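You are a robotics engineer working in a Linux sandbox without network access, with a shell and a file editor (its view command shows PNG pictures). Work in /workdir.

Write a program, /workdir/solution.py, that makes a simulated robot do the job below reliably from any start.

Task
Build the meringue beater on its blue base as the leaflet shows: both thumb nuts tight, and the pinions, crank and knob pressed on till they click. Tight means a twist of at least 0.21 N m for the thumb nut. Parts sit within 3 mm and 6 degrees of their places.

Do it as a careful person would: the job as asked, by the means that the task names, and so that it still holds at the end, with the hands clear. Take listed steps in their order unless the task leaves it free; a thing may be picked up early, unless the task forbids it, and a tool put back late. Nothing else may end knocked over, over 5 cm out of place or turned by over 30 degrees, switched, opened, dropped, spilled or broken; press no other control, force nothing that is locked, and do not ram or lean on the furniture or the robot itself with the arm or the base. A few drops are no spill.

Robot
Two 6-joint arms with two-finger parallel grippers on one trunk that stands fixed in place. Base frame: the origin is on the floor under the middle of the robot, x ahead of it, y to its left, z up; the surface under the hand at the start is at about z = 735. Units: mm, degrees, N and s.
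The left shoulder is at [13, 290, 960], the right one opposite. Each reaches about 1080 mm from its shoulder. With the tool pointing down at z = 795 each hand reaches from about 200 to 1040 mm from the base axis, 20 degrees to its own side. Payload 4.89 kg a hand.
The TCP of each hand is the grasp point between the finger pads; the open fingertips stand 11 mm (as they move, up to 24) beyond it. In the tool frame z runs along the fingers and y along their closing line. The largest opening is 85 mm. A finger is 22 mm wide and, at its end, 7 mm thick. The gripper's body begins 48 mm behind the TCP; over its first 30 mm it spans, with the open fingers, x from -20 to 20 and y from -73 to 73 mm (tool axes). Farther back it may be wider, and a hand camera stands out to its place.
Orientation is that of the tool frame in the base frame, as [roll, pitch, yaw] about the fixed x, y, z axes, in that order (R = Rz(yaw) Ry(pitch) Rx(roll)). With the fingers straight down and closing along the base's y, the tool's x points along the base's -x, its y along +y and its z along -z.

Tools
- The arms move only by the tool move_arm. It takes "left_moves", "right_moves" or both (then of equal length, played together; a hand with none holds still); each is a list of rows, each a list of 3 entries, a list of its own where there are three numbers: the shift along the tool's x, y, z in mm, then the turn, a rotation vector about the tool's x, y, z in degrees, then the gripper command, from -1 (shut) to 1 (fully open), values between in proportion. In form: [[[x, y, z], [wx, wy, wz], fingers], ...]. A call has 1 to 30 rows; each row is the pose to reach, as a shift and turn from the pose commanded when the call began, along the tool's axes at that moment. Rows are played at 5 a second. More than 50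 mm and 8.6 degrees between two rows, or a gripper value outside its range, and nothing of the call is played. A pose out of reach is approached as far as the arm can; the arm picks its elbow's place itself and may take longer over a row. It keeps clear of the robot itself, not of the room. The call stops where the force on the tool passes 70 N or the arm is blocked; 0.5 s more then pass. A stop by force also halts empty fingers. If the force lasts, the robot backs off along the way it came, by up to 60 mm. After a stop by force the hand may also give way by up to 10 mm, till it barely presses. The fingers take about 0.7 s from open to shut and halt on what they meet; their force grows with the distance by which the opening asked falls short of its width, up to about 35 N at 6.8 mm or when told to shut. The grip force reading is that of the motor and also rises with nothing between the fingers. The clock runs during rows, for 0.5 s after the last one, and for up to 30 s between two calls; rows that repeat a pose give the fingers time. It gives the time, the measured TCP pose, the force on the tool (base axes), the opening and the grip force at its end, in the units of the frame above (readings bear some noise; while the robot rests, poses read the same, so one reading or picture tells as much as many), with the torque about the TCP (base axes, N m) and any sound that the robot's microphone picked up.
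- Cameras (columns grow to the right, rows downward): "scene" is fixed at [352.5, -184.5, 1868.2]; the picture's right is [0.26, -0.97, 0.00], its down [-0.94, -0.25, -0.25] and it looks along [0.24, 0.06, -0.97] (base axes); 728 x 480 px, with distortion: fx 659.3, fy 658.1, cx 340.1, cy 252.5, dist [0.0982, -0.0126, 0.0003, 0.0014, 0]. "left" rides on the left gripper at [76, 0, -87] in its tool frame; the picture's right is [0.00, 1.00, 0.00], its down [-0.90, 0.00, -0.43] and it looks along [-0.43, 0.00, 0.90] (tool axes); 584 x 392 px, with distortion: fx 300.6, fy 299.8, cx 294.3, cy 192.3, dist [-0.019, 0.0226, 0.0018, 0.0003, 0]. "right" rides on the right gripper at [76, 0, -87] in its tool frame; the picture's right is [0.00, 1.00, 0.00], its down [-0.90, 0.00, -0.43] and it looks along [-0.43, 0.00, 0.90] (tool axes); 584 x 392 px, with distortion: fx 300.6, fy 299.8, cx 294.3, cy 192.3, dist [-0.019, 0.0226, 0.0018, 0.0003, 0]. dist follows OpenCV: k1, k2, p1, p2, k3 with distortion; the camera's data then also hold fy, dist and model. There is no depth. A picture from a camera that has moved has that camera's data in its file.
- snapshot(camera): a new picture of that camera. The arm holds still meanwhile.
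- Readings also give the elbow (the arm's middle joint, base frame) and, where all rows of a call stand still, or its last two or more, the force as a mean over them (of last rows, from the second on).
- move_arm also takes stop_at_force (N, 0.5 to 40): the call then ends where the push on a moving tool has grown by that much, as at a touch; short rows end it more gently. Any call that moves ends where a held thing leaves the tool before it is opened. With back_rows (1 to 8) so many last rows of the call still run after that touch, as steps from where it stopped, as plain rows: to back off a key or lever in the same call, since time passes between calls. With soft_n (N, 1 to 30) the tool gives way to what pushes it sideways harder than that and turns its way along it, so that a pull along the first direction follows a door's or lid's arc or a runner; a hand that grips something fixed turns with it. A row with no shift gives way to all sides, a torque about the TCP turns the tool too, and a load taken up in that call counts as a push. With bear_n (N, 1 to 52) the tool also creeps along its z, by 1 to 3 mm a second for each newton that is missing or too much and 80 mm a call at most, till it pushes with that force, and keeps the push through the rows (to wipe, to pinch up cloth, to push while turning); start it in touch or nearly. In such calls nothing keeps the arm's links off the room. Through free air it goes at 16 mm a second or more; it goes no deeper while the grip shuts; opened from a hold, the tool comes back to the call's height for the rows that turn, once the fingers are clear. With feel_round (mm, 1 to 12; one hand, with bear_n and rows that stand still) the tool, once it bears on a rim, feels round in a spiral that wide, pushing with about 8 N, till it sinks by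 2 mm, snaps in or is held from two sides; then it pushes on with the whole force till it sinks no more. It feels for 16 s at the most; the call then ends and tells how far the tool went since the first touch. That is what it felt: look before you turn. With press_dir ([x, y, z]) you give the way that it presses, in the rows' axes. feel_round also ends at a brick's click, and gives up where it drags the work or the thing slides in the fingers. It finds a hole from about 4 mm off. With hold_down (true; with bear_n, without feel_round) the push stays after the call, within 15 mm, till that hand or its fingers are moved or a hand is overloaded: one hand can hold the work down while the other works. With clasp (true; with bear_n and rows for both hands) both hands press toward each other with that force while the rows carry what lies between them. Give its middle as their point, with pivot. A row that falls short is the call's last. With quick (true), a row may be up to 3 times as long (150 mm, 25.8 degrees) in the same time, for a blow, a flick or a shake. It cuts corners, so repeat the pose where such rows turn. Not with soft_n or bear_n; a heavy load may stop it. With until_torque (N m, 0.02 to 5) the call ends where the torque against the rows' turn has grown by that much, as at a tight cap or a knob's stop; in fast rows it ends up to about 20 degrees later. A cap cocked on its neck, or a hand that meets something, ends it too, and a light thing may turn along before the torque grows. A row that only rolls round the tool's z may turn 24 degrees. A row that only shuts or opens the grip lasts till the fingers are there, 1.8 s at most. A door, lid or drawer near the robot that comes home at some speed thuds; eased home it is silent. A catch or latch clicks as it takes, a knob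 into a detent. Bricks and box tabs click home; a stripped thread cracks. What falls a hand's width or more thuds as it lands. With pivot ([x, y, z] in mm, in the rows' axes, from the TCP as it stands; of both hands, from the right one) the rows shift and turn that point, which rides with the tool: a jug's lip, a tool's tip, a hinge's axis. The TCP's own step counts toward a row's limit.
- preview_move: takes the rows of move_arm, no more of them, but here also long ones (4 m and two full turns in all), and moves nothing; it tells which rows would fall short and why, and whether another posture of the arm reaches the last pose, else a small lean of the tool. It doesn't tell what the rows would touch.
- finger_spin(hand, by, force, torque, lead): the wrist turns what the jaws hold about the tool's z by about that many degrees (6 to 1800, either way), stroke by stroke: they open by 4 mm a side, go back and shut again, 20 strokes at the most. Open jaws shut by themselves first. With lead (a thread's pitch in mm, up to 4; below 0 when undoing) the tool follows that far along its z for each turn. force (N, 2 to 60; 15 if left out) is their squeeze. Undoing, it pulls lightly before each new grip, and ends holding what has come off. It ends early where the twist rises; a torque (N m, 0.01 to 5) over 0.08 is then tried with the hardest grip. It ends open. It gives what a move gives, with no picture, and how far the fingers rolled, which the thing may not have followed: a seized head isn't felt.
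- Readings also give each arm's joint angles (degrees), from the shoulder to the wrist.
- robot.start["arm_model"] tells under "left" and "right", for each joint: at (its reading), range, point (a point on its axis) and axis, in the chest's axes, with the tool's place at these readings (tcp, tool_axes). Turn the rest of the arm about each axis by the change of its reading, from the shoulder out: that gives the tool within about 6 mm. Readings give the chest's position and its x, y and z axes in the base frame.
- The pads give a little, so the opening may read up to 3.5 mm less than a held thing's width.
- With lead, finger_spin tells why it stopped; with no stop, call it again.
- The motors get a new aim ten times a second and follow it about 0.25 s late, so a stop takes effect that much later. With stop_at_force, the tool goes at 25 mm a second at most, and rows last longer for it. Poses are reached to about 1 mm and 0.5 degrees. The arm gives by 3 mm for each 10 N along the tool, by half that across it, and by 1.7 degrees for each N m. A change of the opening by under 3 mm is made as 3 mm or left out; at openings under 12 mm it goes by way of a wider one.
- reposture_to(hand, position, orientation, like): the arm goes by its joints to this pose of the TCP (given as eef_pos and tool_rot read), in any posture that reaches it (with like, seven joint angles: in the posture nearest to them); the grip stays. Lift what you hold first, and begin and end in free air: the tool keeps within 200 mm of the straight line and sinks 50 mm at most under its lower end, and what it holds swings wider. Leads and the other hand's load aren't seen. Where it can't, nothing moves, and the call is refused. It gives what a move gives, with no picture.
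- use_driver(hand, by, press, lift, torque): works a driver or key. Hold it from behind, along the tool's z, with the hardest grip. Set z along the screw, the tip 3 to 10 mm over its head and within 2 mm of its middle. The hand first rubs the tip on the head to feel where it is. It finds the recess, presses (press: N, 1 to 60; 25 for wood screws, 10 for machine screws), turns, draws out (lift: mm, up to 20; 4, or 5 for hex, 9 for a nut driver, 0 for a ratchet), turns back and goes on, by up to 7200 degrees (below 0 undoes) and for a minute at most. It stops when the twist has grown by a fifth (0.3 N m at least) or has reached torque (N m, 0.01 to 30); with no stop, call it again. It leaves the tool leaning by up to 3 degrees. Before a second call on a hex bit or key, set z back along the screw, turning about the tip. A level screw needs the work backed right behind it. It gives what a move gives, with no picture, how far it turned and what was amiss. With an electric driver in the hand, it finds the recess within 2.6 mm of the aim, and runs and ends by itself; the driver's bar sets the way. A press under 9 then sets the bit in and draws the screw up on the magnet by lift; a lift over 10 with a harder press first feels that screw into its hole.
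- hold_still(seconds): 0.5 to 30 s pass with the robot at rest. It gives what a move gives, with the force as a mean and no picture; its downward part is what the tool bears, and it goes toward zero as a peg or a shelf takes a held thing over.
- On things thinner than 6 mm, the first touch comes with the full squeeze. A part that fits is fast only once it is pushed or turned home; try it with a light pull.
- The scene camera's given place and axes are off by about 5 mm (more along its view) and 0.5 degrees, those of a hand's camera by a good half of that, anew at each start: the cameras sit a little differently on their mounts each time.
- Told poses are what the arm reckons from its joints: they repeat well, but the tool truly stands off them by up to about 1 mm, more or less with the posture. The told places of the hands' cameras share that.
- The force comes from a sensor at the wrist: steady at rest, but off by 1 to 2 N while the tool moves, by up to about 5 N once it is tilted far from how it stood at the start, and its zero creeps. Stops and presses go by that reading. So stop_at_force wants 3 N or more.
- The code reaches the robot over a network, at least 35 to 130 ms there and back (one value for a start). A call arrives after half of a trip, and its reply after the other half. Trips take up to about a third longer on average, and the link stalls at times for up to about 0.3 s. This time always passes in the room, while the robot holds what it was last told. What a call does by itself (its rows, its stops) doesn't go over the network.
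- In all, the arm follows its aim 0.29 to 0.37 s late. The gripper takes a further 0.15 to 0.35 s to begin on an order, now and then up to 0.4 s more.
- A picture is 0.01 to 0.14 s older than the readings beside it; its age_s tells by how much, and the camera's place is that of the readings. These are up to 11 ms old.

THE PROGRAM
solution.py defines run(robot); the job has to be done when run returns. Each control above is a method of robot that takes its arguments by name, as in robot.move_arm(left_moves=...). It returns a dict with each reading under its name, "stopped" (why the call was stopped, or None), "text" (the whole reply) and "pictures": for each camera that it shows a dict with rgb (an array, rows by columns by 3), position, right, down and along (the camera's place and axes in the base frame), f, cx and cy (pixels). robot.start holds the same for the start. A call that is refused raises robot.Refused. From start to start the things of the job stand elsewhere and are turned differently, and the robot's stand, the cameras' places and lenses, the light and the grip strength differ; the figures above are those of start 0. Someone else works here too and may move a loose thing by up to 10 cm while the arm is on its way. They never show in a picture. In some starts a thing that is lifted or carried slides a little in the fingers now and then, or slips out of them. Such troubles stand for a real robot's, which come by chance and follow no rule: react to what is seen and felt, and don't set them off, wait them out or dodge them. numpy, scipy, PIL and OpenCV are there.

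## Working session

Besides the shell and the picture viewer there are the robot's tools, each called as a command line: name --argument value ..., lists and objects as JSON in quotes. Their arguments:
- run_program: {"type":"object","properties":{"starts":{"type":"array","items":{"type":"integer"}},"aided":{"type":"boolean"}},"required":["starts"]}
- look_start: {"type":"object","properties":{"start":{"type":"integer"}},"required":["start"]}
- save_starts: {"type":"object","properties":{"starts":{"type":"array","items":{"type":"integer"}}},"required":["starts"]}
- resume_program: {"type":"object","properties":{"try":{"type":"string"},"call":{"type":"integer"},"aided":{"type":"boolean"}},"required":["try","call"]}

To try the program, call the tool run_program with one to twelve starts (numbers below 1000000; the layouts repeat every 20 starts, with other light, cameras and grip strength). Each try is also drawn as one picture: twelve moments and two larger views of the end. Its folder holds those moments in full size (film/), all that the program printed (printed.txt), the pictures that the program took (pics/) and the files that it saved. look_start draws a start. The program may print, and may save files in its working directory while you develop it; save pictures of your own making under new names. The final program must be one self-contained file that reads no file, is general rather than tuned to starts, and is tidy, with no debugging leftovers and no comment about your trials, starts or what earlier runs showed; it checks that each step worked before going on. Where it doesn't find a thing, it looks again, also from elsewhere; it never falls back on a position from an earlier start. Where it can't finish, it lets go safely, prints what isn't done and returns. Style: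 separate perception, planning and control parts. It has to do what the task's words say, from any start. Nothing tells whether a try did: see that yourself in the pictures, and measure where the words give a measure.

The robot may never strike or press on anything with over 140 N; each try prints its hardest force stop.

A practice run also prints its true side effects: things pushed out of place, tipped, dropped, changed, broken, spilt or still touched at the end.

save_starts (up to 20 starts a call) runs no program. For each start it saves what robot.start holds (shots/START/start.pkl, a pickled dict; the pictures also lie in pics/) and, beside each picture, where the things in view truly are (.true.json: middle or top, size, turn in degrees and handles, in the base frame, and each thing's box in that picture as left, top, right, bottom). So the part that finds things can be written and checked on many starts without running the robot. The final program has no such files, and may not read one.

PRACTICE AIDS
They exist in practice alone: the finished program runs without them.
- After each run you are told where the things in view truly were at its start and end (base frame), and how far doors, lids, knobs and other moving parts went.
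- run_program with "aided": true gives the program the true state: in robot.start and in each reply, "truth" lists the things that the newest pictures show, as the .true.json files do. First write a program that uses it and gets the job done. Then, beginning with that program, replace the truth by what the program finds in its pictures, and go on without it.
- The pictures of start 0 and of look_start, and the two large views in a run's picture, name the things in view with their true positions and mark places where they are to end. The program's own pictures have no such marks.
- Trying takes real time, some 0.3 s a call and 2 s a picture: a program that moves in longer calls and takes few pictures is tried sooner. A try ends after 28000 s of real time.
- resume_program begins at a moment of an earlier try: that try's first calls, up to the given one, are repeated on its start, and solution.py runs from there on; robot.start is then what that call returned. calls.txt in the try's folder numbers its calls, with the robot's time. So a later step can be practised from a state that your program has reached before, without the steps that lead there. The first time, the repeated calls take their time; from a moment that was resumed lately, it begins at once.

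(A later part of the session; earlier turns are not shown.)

```bash
cd /workdir && ls runs | tail -20 && wc -l src/*.py
```

```text
023_start175
023_start176
023_start177
023_start178
023_start179
023_start180
023_start183
024_start200
024_start201
024_start203
024_start204
024_start208
024_start211
024_start212
024_start215
024_start216
024_start217
024_start218
024_start219
    13 src/00_head.py
   243 src/10_geometry.py
   311 src/20_parts.py
   233 src/30_vision.py
   272 src/35_survey.py
   113 src/36_fallen.py
   212 src/37_scene.py
   259 src/40_planning.py
   225 src/45_moves.py
   133 src/50_control.py
   490 src/60_job.py
  2504 total
```

```bash
cd /workdir && cat src/60_job.py
```

```text
# ----------------------------------------------------------------------------
# The job: look, take, set in, check
# ----------------------------------------------------------------------------

SURVEY_X, SURVEY_Y, SURVEY_Z = (400, 620, 840), 230, 1060
ATTEMPTS = 10
PROBES = [(0, 0), (1.6, 0), (-1.6, 0), (0, 1.4), (0, -1.4), (3.2, 0), (-3.2, 0)]    # along the view, and across it
LONGEST_SLIDE = 28.0        # a part hangs at most this much lower in the fingers than believed
ARM_GIVE = 4.0              # a pulling hand lags this far behind its aim


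class Job:
    def __init__(self, robot):
        self.robot, self.scene = robot, Scene()
        self.hands = [Hand(robot, 'left', 1), Hand(robot, 'right', -1)]
        self.arms = [hand.arm for hand in self.hands]
        self.goal = pose()      # of the latest way that a hand set out on
        self.surveys = 0
        self.finished = []      # the steps whose part has clicked or come tight
        self.done = []

    # -- getting about --

    def hand_of(self, move):
        return self.hands[self.arms.index(move.arm)]

    def router(self, hand):
        return Router(self.scene, hand.arm, hand.width, hand.load, hand.held)

    def travel(self, hand, goal, opening):
        self.goal = goal
        if opening < hand.opening:
            hand.set_jaws(opening)
        rows = self.router(hand).rows(hand.tool, goal)
        if rows is None:
            raise Trouble(f'the {hand.name} hand has no free way')
        hand.follow(rows)
        hand.set_jaws(opening)

    def park(self, hand):
        home = shift(310, 450 * hand.arm.side, 1080) @ turn(y=180)
        if hand.off(home) > 10:
            self.travel(hand, home, FULL_OPENING)

    def go(self, hand, goal, opening):
        """Brings a hand to a pose, once the other one is out of its way."""
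        for other in self.hands:
            if other is not hand:
                self.park(other)
        self.travel(hand, goal, opening)

    def back_off(self, hand):
        """Draws the open hand back along its fingers."""
        away = hand.arm.backed_off(hand.tool)
        hand.play(hand.rows_to(hand.arm.nearest(hand.tool @ shift(z=-STRAIGHT)), 5))
        hand.move(away, 12)

    # -- looking --

    def look(self, body, distance, hand=None, count=1):
        """Pictures of a body from about that distance, from different sides."""
        marks = apply(body.pose, body.kind.shape.skin[::len(body.kind.shape.skin) // 30 + 1])
        ignore = self.scene.beater if body.kind is BASE else [body]
        options = [(cost + 6 * (hand not in (None, each)), each, tool) for each in self.hands
                   for cost, tool in viewpoints(self.scene, each.arm, body.middle, distance, marks, ignore)]
        pictures = []
        for _, each, tool in sorted(options, key=lambda option: option[0]):
            eye = (tool @ each.mount)[:3, 3]
            if len(pictures) < count and all(norm(eye - picture.eye) > 0.4 * distance for picture in pictures):
                if Router(self.scene, each.arm, FULL_OPENING).rows(each.tool, tool):
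                    self.go(each, tool, FULL_OPENING)
                    pictures.append(each.shoot())
                    hand = each
        if not pictures:
            raise Trouble(f'no camera gets a view of the {body.kind.name}')
        return pictures

    def locate(self, body, hand=None):
        """Looks closely at a body on the bench, and round about if it has gone. Returns the pictures."""
        if body.kind is BASE:
            return self.find_beater(hand)
        near = 130 + 0.55 * body.kind.shape.size
        for distance in (near, 300, near):
            pictures = self.look(body, distance, hand, count=2)
            T, before = find_near(self.scene, body, pictures, self.scene.others(body)), body.middle
            if T is not None:
                self.scene.put(body, T)
                if distance == near and norm(body.middle - before) < 40:
                    return pictures
            elif distance != near:
                break
        self.scene.forget(body)
        raise Trouble(f'the {body.kind.name} is not where it was')

    def bench_pictures(self):
        """Pictures of the whole bench from above, with the hands turned differently each time."""
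        roll, pictures = (0, 60, -60)[self.surveys % 3], []
        self.surveys += 1
        for hand in self.hands:
            shots = []
            for x in SURVEY_X:
                tool = shift(x, SURVEY_Y * hand.arm.side, SURVEY_Z) @ turn(z=roll * hand.arm.side) @ turn(y=180)
                self.go(hand, hand.arm.nearest(tool), FULL_OPENING)
                shots.append(hand.shoot())
            pictures += hand.calibrate(shots)
        return pictures

    def pick_out(self, kind, overview):
        """Adds to the scene the lacking things of a kind that an overview shows; doubtful ones after a closer look."""
        scene, looked_at = self.scene, []
        for score, T in scene.detect(overview, kind, scene.bodies):
            body = Body(kind, T)
            if scene.lacks(kind) and score >= 0.6 * kind.sure and not overlaps(body, scene.bodies + looked_at):
                if score < kind.sure and len(looked_at) < 3:
                    looked_at.append(body)
                    T = None
                    with suppress(Trouble):
                        T = find_near(scene, body, self.look(body, 230, count=2), scene.bodies)
                elif score < kind.sure:
                    break
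                if T is not None:
                    scene.put(body, T)

    def survey(self):
        """Looks for everything that is lacking."""
        scene = self.scene
        try:
            scene.floor = BENCH_Z + scene.unknown_height()
            pictures = self.bench_pictures()
            if scene.lacks(LEAFLET):
                scene.bench = find_bench(Overview(pictures, *WHOLE_AREA))
            for kind in filter(scene.lacks, SEARCH_ORDER):
                scene.floor = BENCH_Z + scene.unknown_height()
                self.pick_out(kind, scene.overview(pictures, *WHOLE_AREA, scene.bodies))
        finally:
            scene.floor = BENCH_Z
        return pictures

    def find_beater(self, hand=None):
        """Finds the beater after it has been moved."""
        pictures = self.look(self.scene.base, 330, hand, count=2)
        if not (find_beater(self.scene, pictures) or track_beater(self.scene, pictures)):
            raise Trouble('the beater is not where it was')
        return pictures

    def sight(self, hand, step=None):
        """Checks, from where the hand is, how its load and the beater stand."""
        picture, scene = hand.shoot(), self.scene
        if hand.load:
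            hand.held = seen_in_hand(picture, hand.load.kind, hand.held, hand.grip.point)
            hand.load.pose = hand.tool @ hand.held
            if norm(rotation_vector(inverse(hand.grip.held) @ hand.held)) > 12:
                hand.grip = replace(hand.grip, held=hand.held)
                raise Trouble(f'the {hand.load.kind.name} has swung in the fingers')
        if step and not find_seat(scene, step, [picture]):
            scene.beater_lost = True
            raise Trouble('the beater is not where it was')

    def inspect_seat(self, hand, step):
        """Looks at the place for a step's part from above."""
        body = self.scene.built.get(step.host, self.scene.base)
        if not find_seat(self.scene, step, self.look(body, 150 + 0.55 * body.kind.shape.size, hand, count=2)):
            self.find_beater(hand)

    # -- handling --

    def grasp(self, hand, move):
        """Finds the body of a planned move precisely and shuts the hand on it."""
        scene, body, grip = self.scene, move.body, move.grip
        pictures = self.locate(body, hand)
        pick = stance(scene, hand.arm, body, Spot(body.pose), grip)[1]
        if pick is None or body.loose and not lifts_freely(scene, body):
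            raise Trouble(f'the {body.kind.name} cannot be taken that way')
        self.go(hand, hand.arm.backed_off(pick), grip.opening)
        motion = refit_loose(scene, body, hand.shoot(), pictures)
        if motion is None:
            raise Trouble(f'the {body.kind.name} has moved')
        body.pose, pick = motion @ body.pose, motion @ pick
        self.close_in(hand, pick, grip)
        hand.take(body, grip.spun(inverse(pick) @ body.pose))

    def close_in(self, hand, tool, grip):
        """Brings the open fingers round a part, feeling its way."""
        hand.grip = grip
        if hand.feel(tool @ shift(z=-STRAIGHT), 5) > 3 or hand.feel(tool, 3) > 2.5:
            raise Trouble('the fingers met something on their way in')

    def carry(self, move, step=None):
        """Takes a part and sets it down on the bench or into the beater."""
        hand = self.hand_of(move)
        if move.spot.seat and move.grip.lean > 20:
            self.inspect_seat(hand, step)
        self.grasp(hand, move)
        hand.move(self.router(hand).lift_off(hand.tool), 4)
        if move.spot.seat:
            self.set_in(hand, step, self.hover_over_seat(hand, step))
        else:
            self.set_down(hand, move.spot)

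    def drag(self, move):
        """Slides a part along the bench under the shut fingertips."""
        hand, body = self.hand_of(move), move.body
        self.go(hand, hand.arm.backed_off(move.pick), 0)
        hand.feel(move.pick @ shift(z=-10), 5)
        hand.feel(move.pick @ shift(z=6), 1.5)
        hand.slide((move.spot.pose - body.pose)[:3, 3])
        self.back_off(hand)
        self.scene.put(body, move.spot.pose)
        self.locate(body, hand)

    def hover(self, hand, spot, height):
        """Brings the load over a spot. Returns the turn about its axis with which it goes there."""
        tool = stance(self.scene, hand.arm, hand.load, spot, hand.grip)[1]
        if tool is None:
            raise Trouble(f'the {hand.load.kind.name} cannot be set down that way')
        aim = tool @ hand.grip.held
        self.go(hand, hand.arm.nearest(shift(z=height) @ aim @ inverse(hand.held)), 0)
        return inverse(spot.pose) @ aim

    def hover_over_seat(self, hand, step):
        """The same for the load's seat, which it follows if the beater has been moved."""
        for _ in range(3):
            seat = self.scene.seat(step)
            spin = self.hover(hand, Spot(seat, step.rise, seat=True), max(step.rise + 22, 205 - step.seat[2]))
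            self.sight(hand, step)
            if norm((self.scene.seat(step) - seat)[:3, 3]) < 10:
                return spin
        raise Trouble('the beater does not stand still')

    def set_down(self, hand, spot):
        body = hand.load
        aim = spot.pose @ self.hover(hand, spot, 45)
        self.sight(hand)
        hand.feel(shift(z=8) @ aim @ inverse(hand.held), 5)
        hand.feel(shift(z=-3) @ aim @ inverse(hand.held), 1.5, 4)
        if body.pose[2, 3] > aim[2, 3] + LONGEST_SLIDE:
            raise Trouble('something lies where the part was to be set down')
        hand.let_go()
        self.scene.put(body, aim if spot.settled is None else spot.settled)
        self.back_off(hand)

    def set_in(self, hand, step, spin):
        """Lowers the held part onto its seat and lets go of it."""
        body = hand.load
        try:
            if not any(self.lower(hand, step, spin, probe) for probe in (PROBES if step.probe else [(0, 0)] * 3)):
                raise Trouble(f'the {step.name} does not go in')
        except Slip:
            body.pose = self.scene.seat(step) @ spin
        hand.let_go()
        self.scene.build_in(step, body)
        self.back_off(hand)

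    def lower(self, hand, step, spin, probe):
        """One go at sinking the held part from just above the beater. Returns whether it sank."""
        ahead = unit((hand.tool @ hand.mount)[:3, 2] * (1, 1, 0))
        offset = probe[0] * ahead + probe[1] * np.cross(UP, ahead)

        def tool(height):
            return shift(*(offset + height * UP)) @ self.scene.seat(step) @ spin @ inverse(hand.held)

        def height():
            return (hand.load.pose - self.scene.seat(step))[2, 3]

        def push_home():
            if step.push and height() < step.slack + 6:
                hand.sink(step.push)

        hand.feel(tool(step.rise), 5)
        self.sight(hand, step)
        hand.feel(tool(step.rise - 3))
        hand.feel(tool(-4), 2 if step.rise < 70 else 4, 4 if step.probe else TOUCH)
        if height() > step.slack:
            hand.sink(6 if step.probe else 10)
        push_home()
        if height() > step.slack and not step.probe:
            hand.bear(10, feel_round=3)
            push_home()
        if height() <= step.slack and not (step.probe and height() < -3):
            return True
        hand.feel(shift(z=step.rise - height()) @ hand.tool, 3, 15)
        return False

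    def reach_for(self, step, choice):
        """Brings a hand to just above a part on the beater. Returns the hand, its pose on the part, and the grip."""
        body = self.scene.built[step.name]
        move = plan_hold(self.scene, self.arms, step, choice)
        if move is None:
            raise Trouble(f'no hand reaches the {step.name}')
        hand, before = self.hand_of(move), body.pose
        self.go(hand, hand.arm.backed_off(move.pick), move.grip.opening)
        self.sight(hand, step)
        if norm((body.pose - before)[:3, 3]) > 10:
            raise Trouble('the beater has moved')
        return hand, shift(*(body.pose - before)[:3, 3]) @ move.pick, move.grip

    def set_in_anew(self, step):
        """Takes a part that has stuck on its way down, and lowers it again."""
        hand, tool, grip = self.reach_for(step, step.kind.grips)
        body = self.scene.built[step.name]
        self.close_in(hand, tool, grip)
        hand.take(body, grip.spun(inverse(tool) @ body.pose))
        self.scene.take_out(step)
        self.set_in(hand, step, turn(z=heading(body.pose) - heading(self.scene.base.pose) if body.kind.round else 0))
        return hand

    def check_seated(self, hand, step, slack):
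        """Looks whether a step's part sits in its place, at most `slack` too high. Raises if it has gone."""
        scene, body = self.scene, self.scene.built[step.name]
        if shows_built(scene, step, [hand.shoot()]) and sits_well(scene, step, slack):
            return True
        pictures = self.look(body, 150 + 0.55 * body.kind.shape.size, hand, count=2)
        if not track_beater(scene, pictures):
            pictures = self.find_beater(hand)
        if not shows_built(scene, step, pictures):
            scene.take_out(step)
            scene.drop(body)
            self.finished = [other for other in self.finished if other is not step]
            raise Trouble(f'the {step.name} is not on the beater')
        return sits_well(scene, step, slack)

    def press(self, step):
        hand, tool, _ = self.reach_for(step, [step.press])
        home = shift(z=(self.scene.seat(step) - self.scene.built[step.name].pose)[2, 3]) @ tool
        hand.feel(tool @ shift(z=-10), 5)
        hand.feel(home @ shift(z=6), 1.5)
        if not -4 < (hand.tool - home)[2, 3] < step.slack + 4:
            raise Trouble(f'the fingertips missed the {step.name}')
        hand.press_home()
        self.back_off(hand)
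        if not any(each.clicked for each in self.hands):
            raise Trouble(f'the {step.name} did not click')
        return hand

    def screw(self, step):
        hand, tool, grip = self.reach_for(step, [step.screw])
        self.close_in(hand, tool, grip)
        tight = any(hand.spin(720) for _ in range(6))
        body = self.scene.built[step.name]
        body.pose = shift(z=(hand.tool - tool)[2, 3]) @ body.pose
        self.back_off(hand)
        if not tight:
            raise Trouble(f'the {step.name} did not come tight')
        return hand

    # -- the steps --

    def take_stock(self):
        """Finds all things, and which side of the base is its front."""
        pictures = self.survey()
        if any(self.scene.lacks(kind) for kind in SEARCH_ORDER):
            pictures += self.survey()
        if self.scene.lacks(BASE):
            raise Trouble('the base is not to be found')
        base = self.scene.base
        evidence = front_evidence(base, pictures, self.scene.others(base))
        if abs(evidence) < 0.2:
            evidence += front_evidence(base, self.look(base, 240, count=3), self.scene.others(base))
        if evidence < 0:
            base.pose = base.pose @ turn(z=180)

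    def bring_within_reach(self):
        """Draws the base nearer where the hands could not press or screw on it."""
        scene = self.scene
        goal = tow_goal(scene, self.arms)
        for _ in range(5):
            move = out_of_reach(self.arms, scene.base.pose) > 1 and plan_tow(scene, self.arms, goal)
            if not move:
                break
            hand, way = self.hand_of(move), (move.spot.pose - scene.base.pose)[:3, 3]
            self.grasp(hand, move)
            hand.feel(shift(*(way + ARM_GIVE * unit(way))) @ hand.tool, 2, 35)
            hand.let_go()
            self.back_off(hand)
            self.find_beater(hand)

    def make_room(self):
        """Moves the parts that the growing beater would hem in."""
        for body in hemmed_in(self.scene, self.arms):
            move = move_aside(self.scene, self.arms, body)
            if move:
                self.carry(move)

    def bring(self, step):
        """Brings a step's part to its seat, by way of the bench where need be. Returns the hand that did."""
        scene = self.scene
        for _ in range(6):
            move = plan_step(scene, self.arms, step)
            if move and move.grip is step.kind.drag:
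                self.drag(move)
            elif move:
                self.carry(move, step)
                if move.spot.seat:
                    return self.hand_of(move)
            elif scene.lacks(step.kind):
                self.survey()
                if scene.lacks(step.kind):
                    break
            else:
                self.locate(next(body for body in scene.all(step.kind) if body.loose))
        raise Trouble(f'the {step.kind.name} cannot be found or taken')

    def fit_part(self, step):
        """Does one step of the leaflet, or what is left of it."""
        hand = self.hands[0] if step.name in self.scene.built else self.bring(step)
        if not self.check_seated(hand, step, step.slack + 1.5):
            if step in self.finished or not self.check_seated(self.set_in_anew(step), step, step.slack + 2.5):
                raise Trouble(f'the {step.name} does not sit in its place')
        if step.press or step.screw:
            hand = self.press(step) if step.press else self.screw(step)
            self.finished.append(step)
            if not self.check_seated(hand, step, 3.5):
                raise Trouble(f'the {step.name} is not down on its seat')

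    def put_away(self, hand):
        """Sets the held part down on a free place of the bench."""
        hand.feel(hand.arm.nearest(shift(z=25) @ hand.tool), 4, 15)
        spots = [(stance(self.scene, hand.arm, hand.load, spot, hand.grip)[0] + spot.risk, spot)
                 for spot in bench_spots(self.scene, hand.load)]
        if not spots:
            raise Trouble('there is no free place on the bench')
        self.set_down(hand, min(spots, key=lambda option: option[0])[1])

    def recover(self):
        """Leaves both hands empty and clear of things, and finds what has been lost."""
        scene = self.scene
        for hand in self.hands:
            body = hand.load
            if body and body.loose and hand.holds(hand.grip):
                self.put_away(hand)
            elif body:
                hand.let_go()
                if body.loose:
                    scene.drop(body)
            if min(gaps(scene, hand.arm, hand.tool[None], hand.width, leeway=5))[0] < 15:
                hand.set_jaws(max(hand.grip.opening if hand.grip else 0, hand.opening))
                self.back_off(hand)
            if body and body.loose:
                self.locate(body, hand)
        if scene.beater_lost:
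            self.find_beater()
            scene.beater_lost = False

    def persist(self, action, *arguments):
        """Tries an action again and again, tidying up after each trouble and shunning what led to it."""
        self.scene.shunned.clear()
        for attempt in range(ATTEMPTS):
            try:
                if attempt:
                    self.recover()
                return action(*arguments)
            except Exception as trouble:
                reason = str(trouble) if isinstance(trouble, Trouble) else repr(trouble)
                print(f'Trouble: {reason}.')
                self.scene.shunned.append(self.goal)
        raise Trouble(reason)

    def build(self):
        self.persist(self.take_stock)
        self.persist(self.bring_within_reach)
        with suppress(Trouble):
            self.persist(self.make_room)
        for step in STEPS:
            for hand in self.hands:
                hand.clicked = False
            self.persist(self.fit_part, step)
            self.done.append(step)

    def stand_clear(self):
        """Leaves both hands empty and out of the way. A part that finds no better place is set straight down."""
        with suppress(Trouble):
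            self.persist(self.recover)
        for hand in self.hands:
            with suppress(Trouble):
                if hand.load:
                    hand.feel(shift(z=BENCH_Z - hand.tool[2, 3]) @ hand.tool)
                    hand.let_go()
                    self.back_off(hand)
                self.persist(self.park, hand)


def run(robot):
    job = Job(robot)
    try:
        job.build()
    except Trouble as trouble:
        print(f'Gave up: {trouble}.')
    job.stand_clear()
    missing = [step.name for step in STEPS if step not in job.done]
    print(f'Not done: {", ".join(missing)}.' if missing else 'The beater is built.')
```

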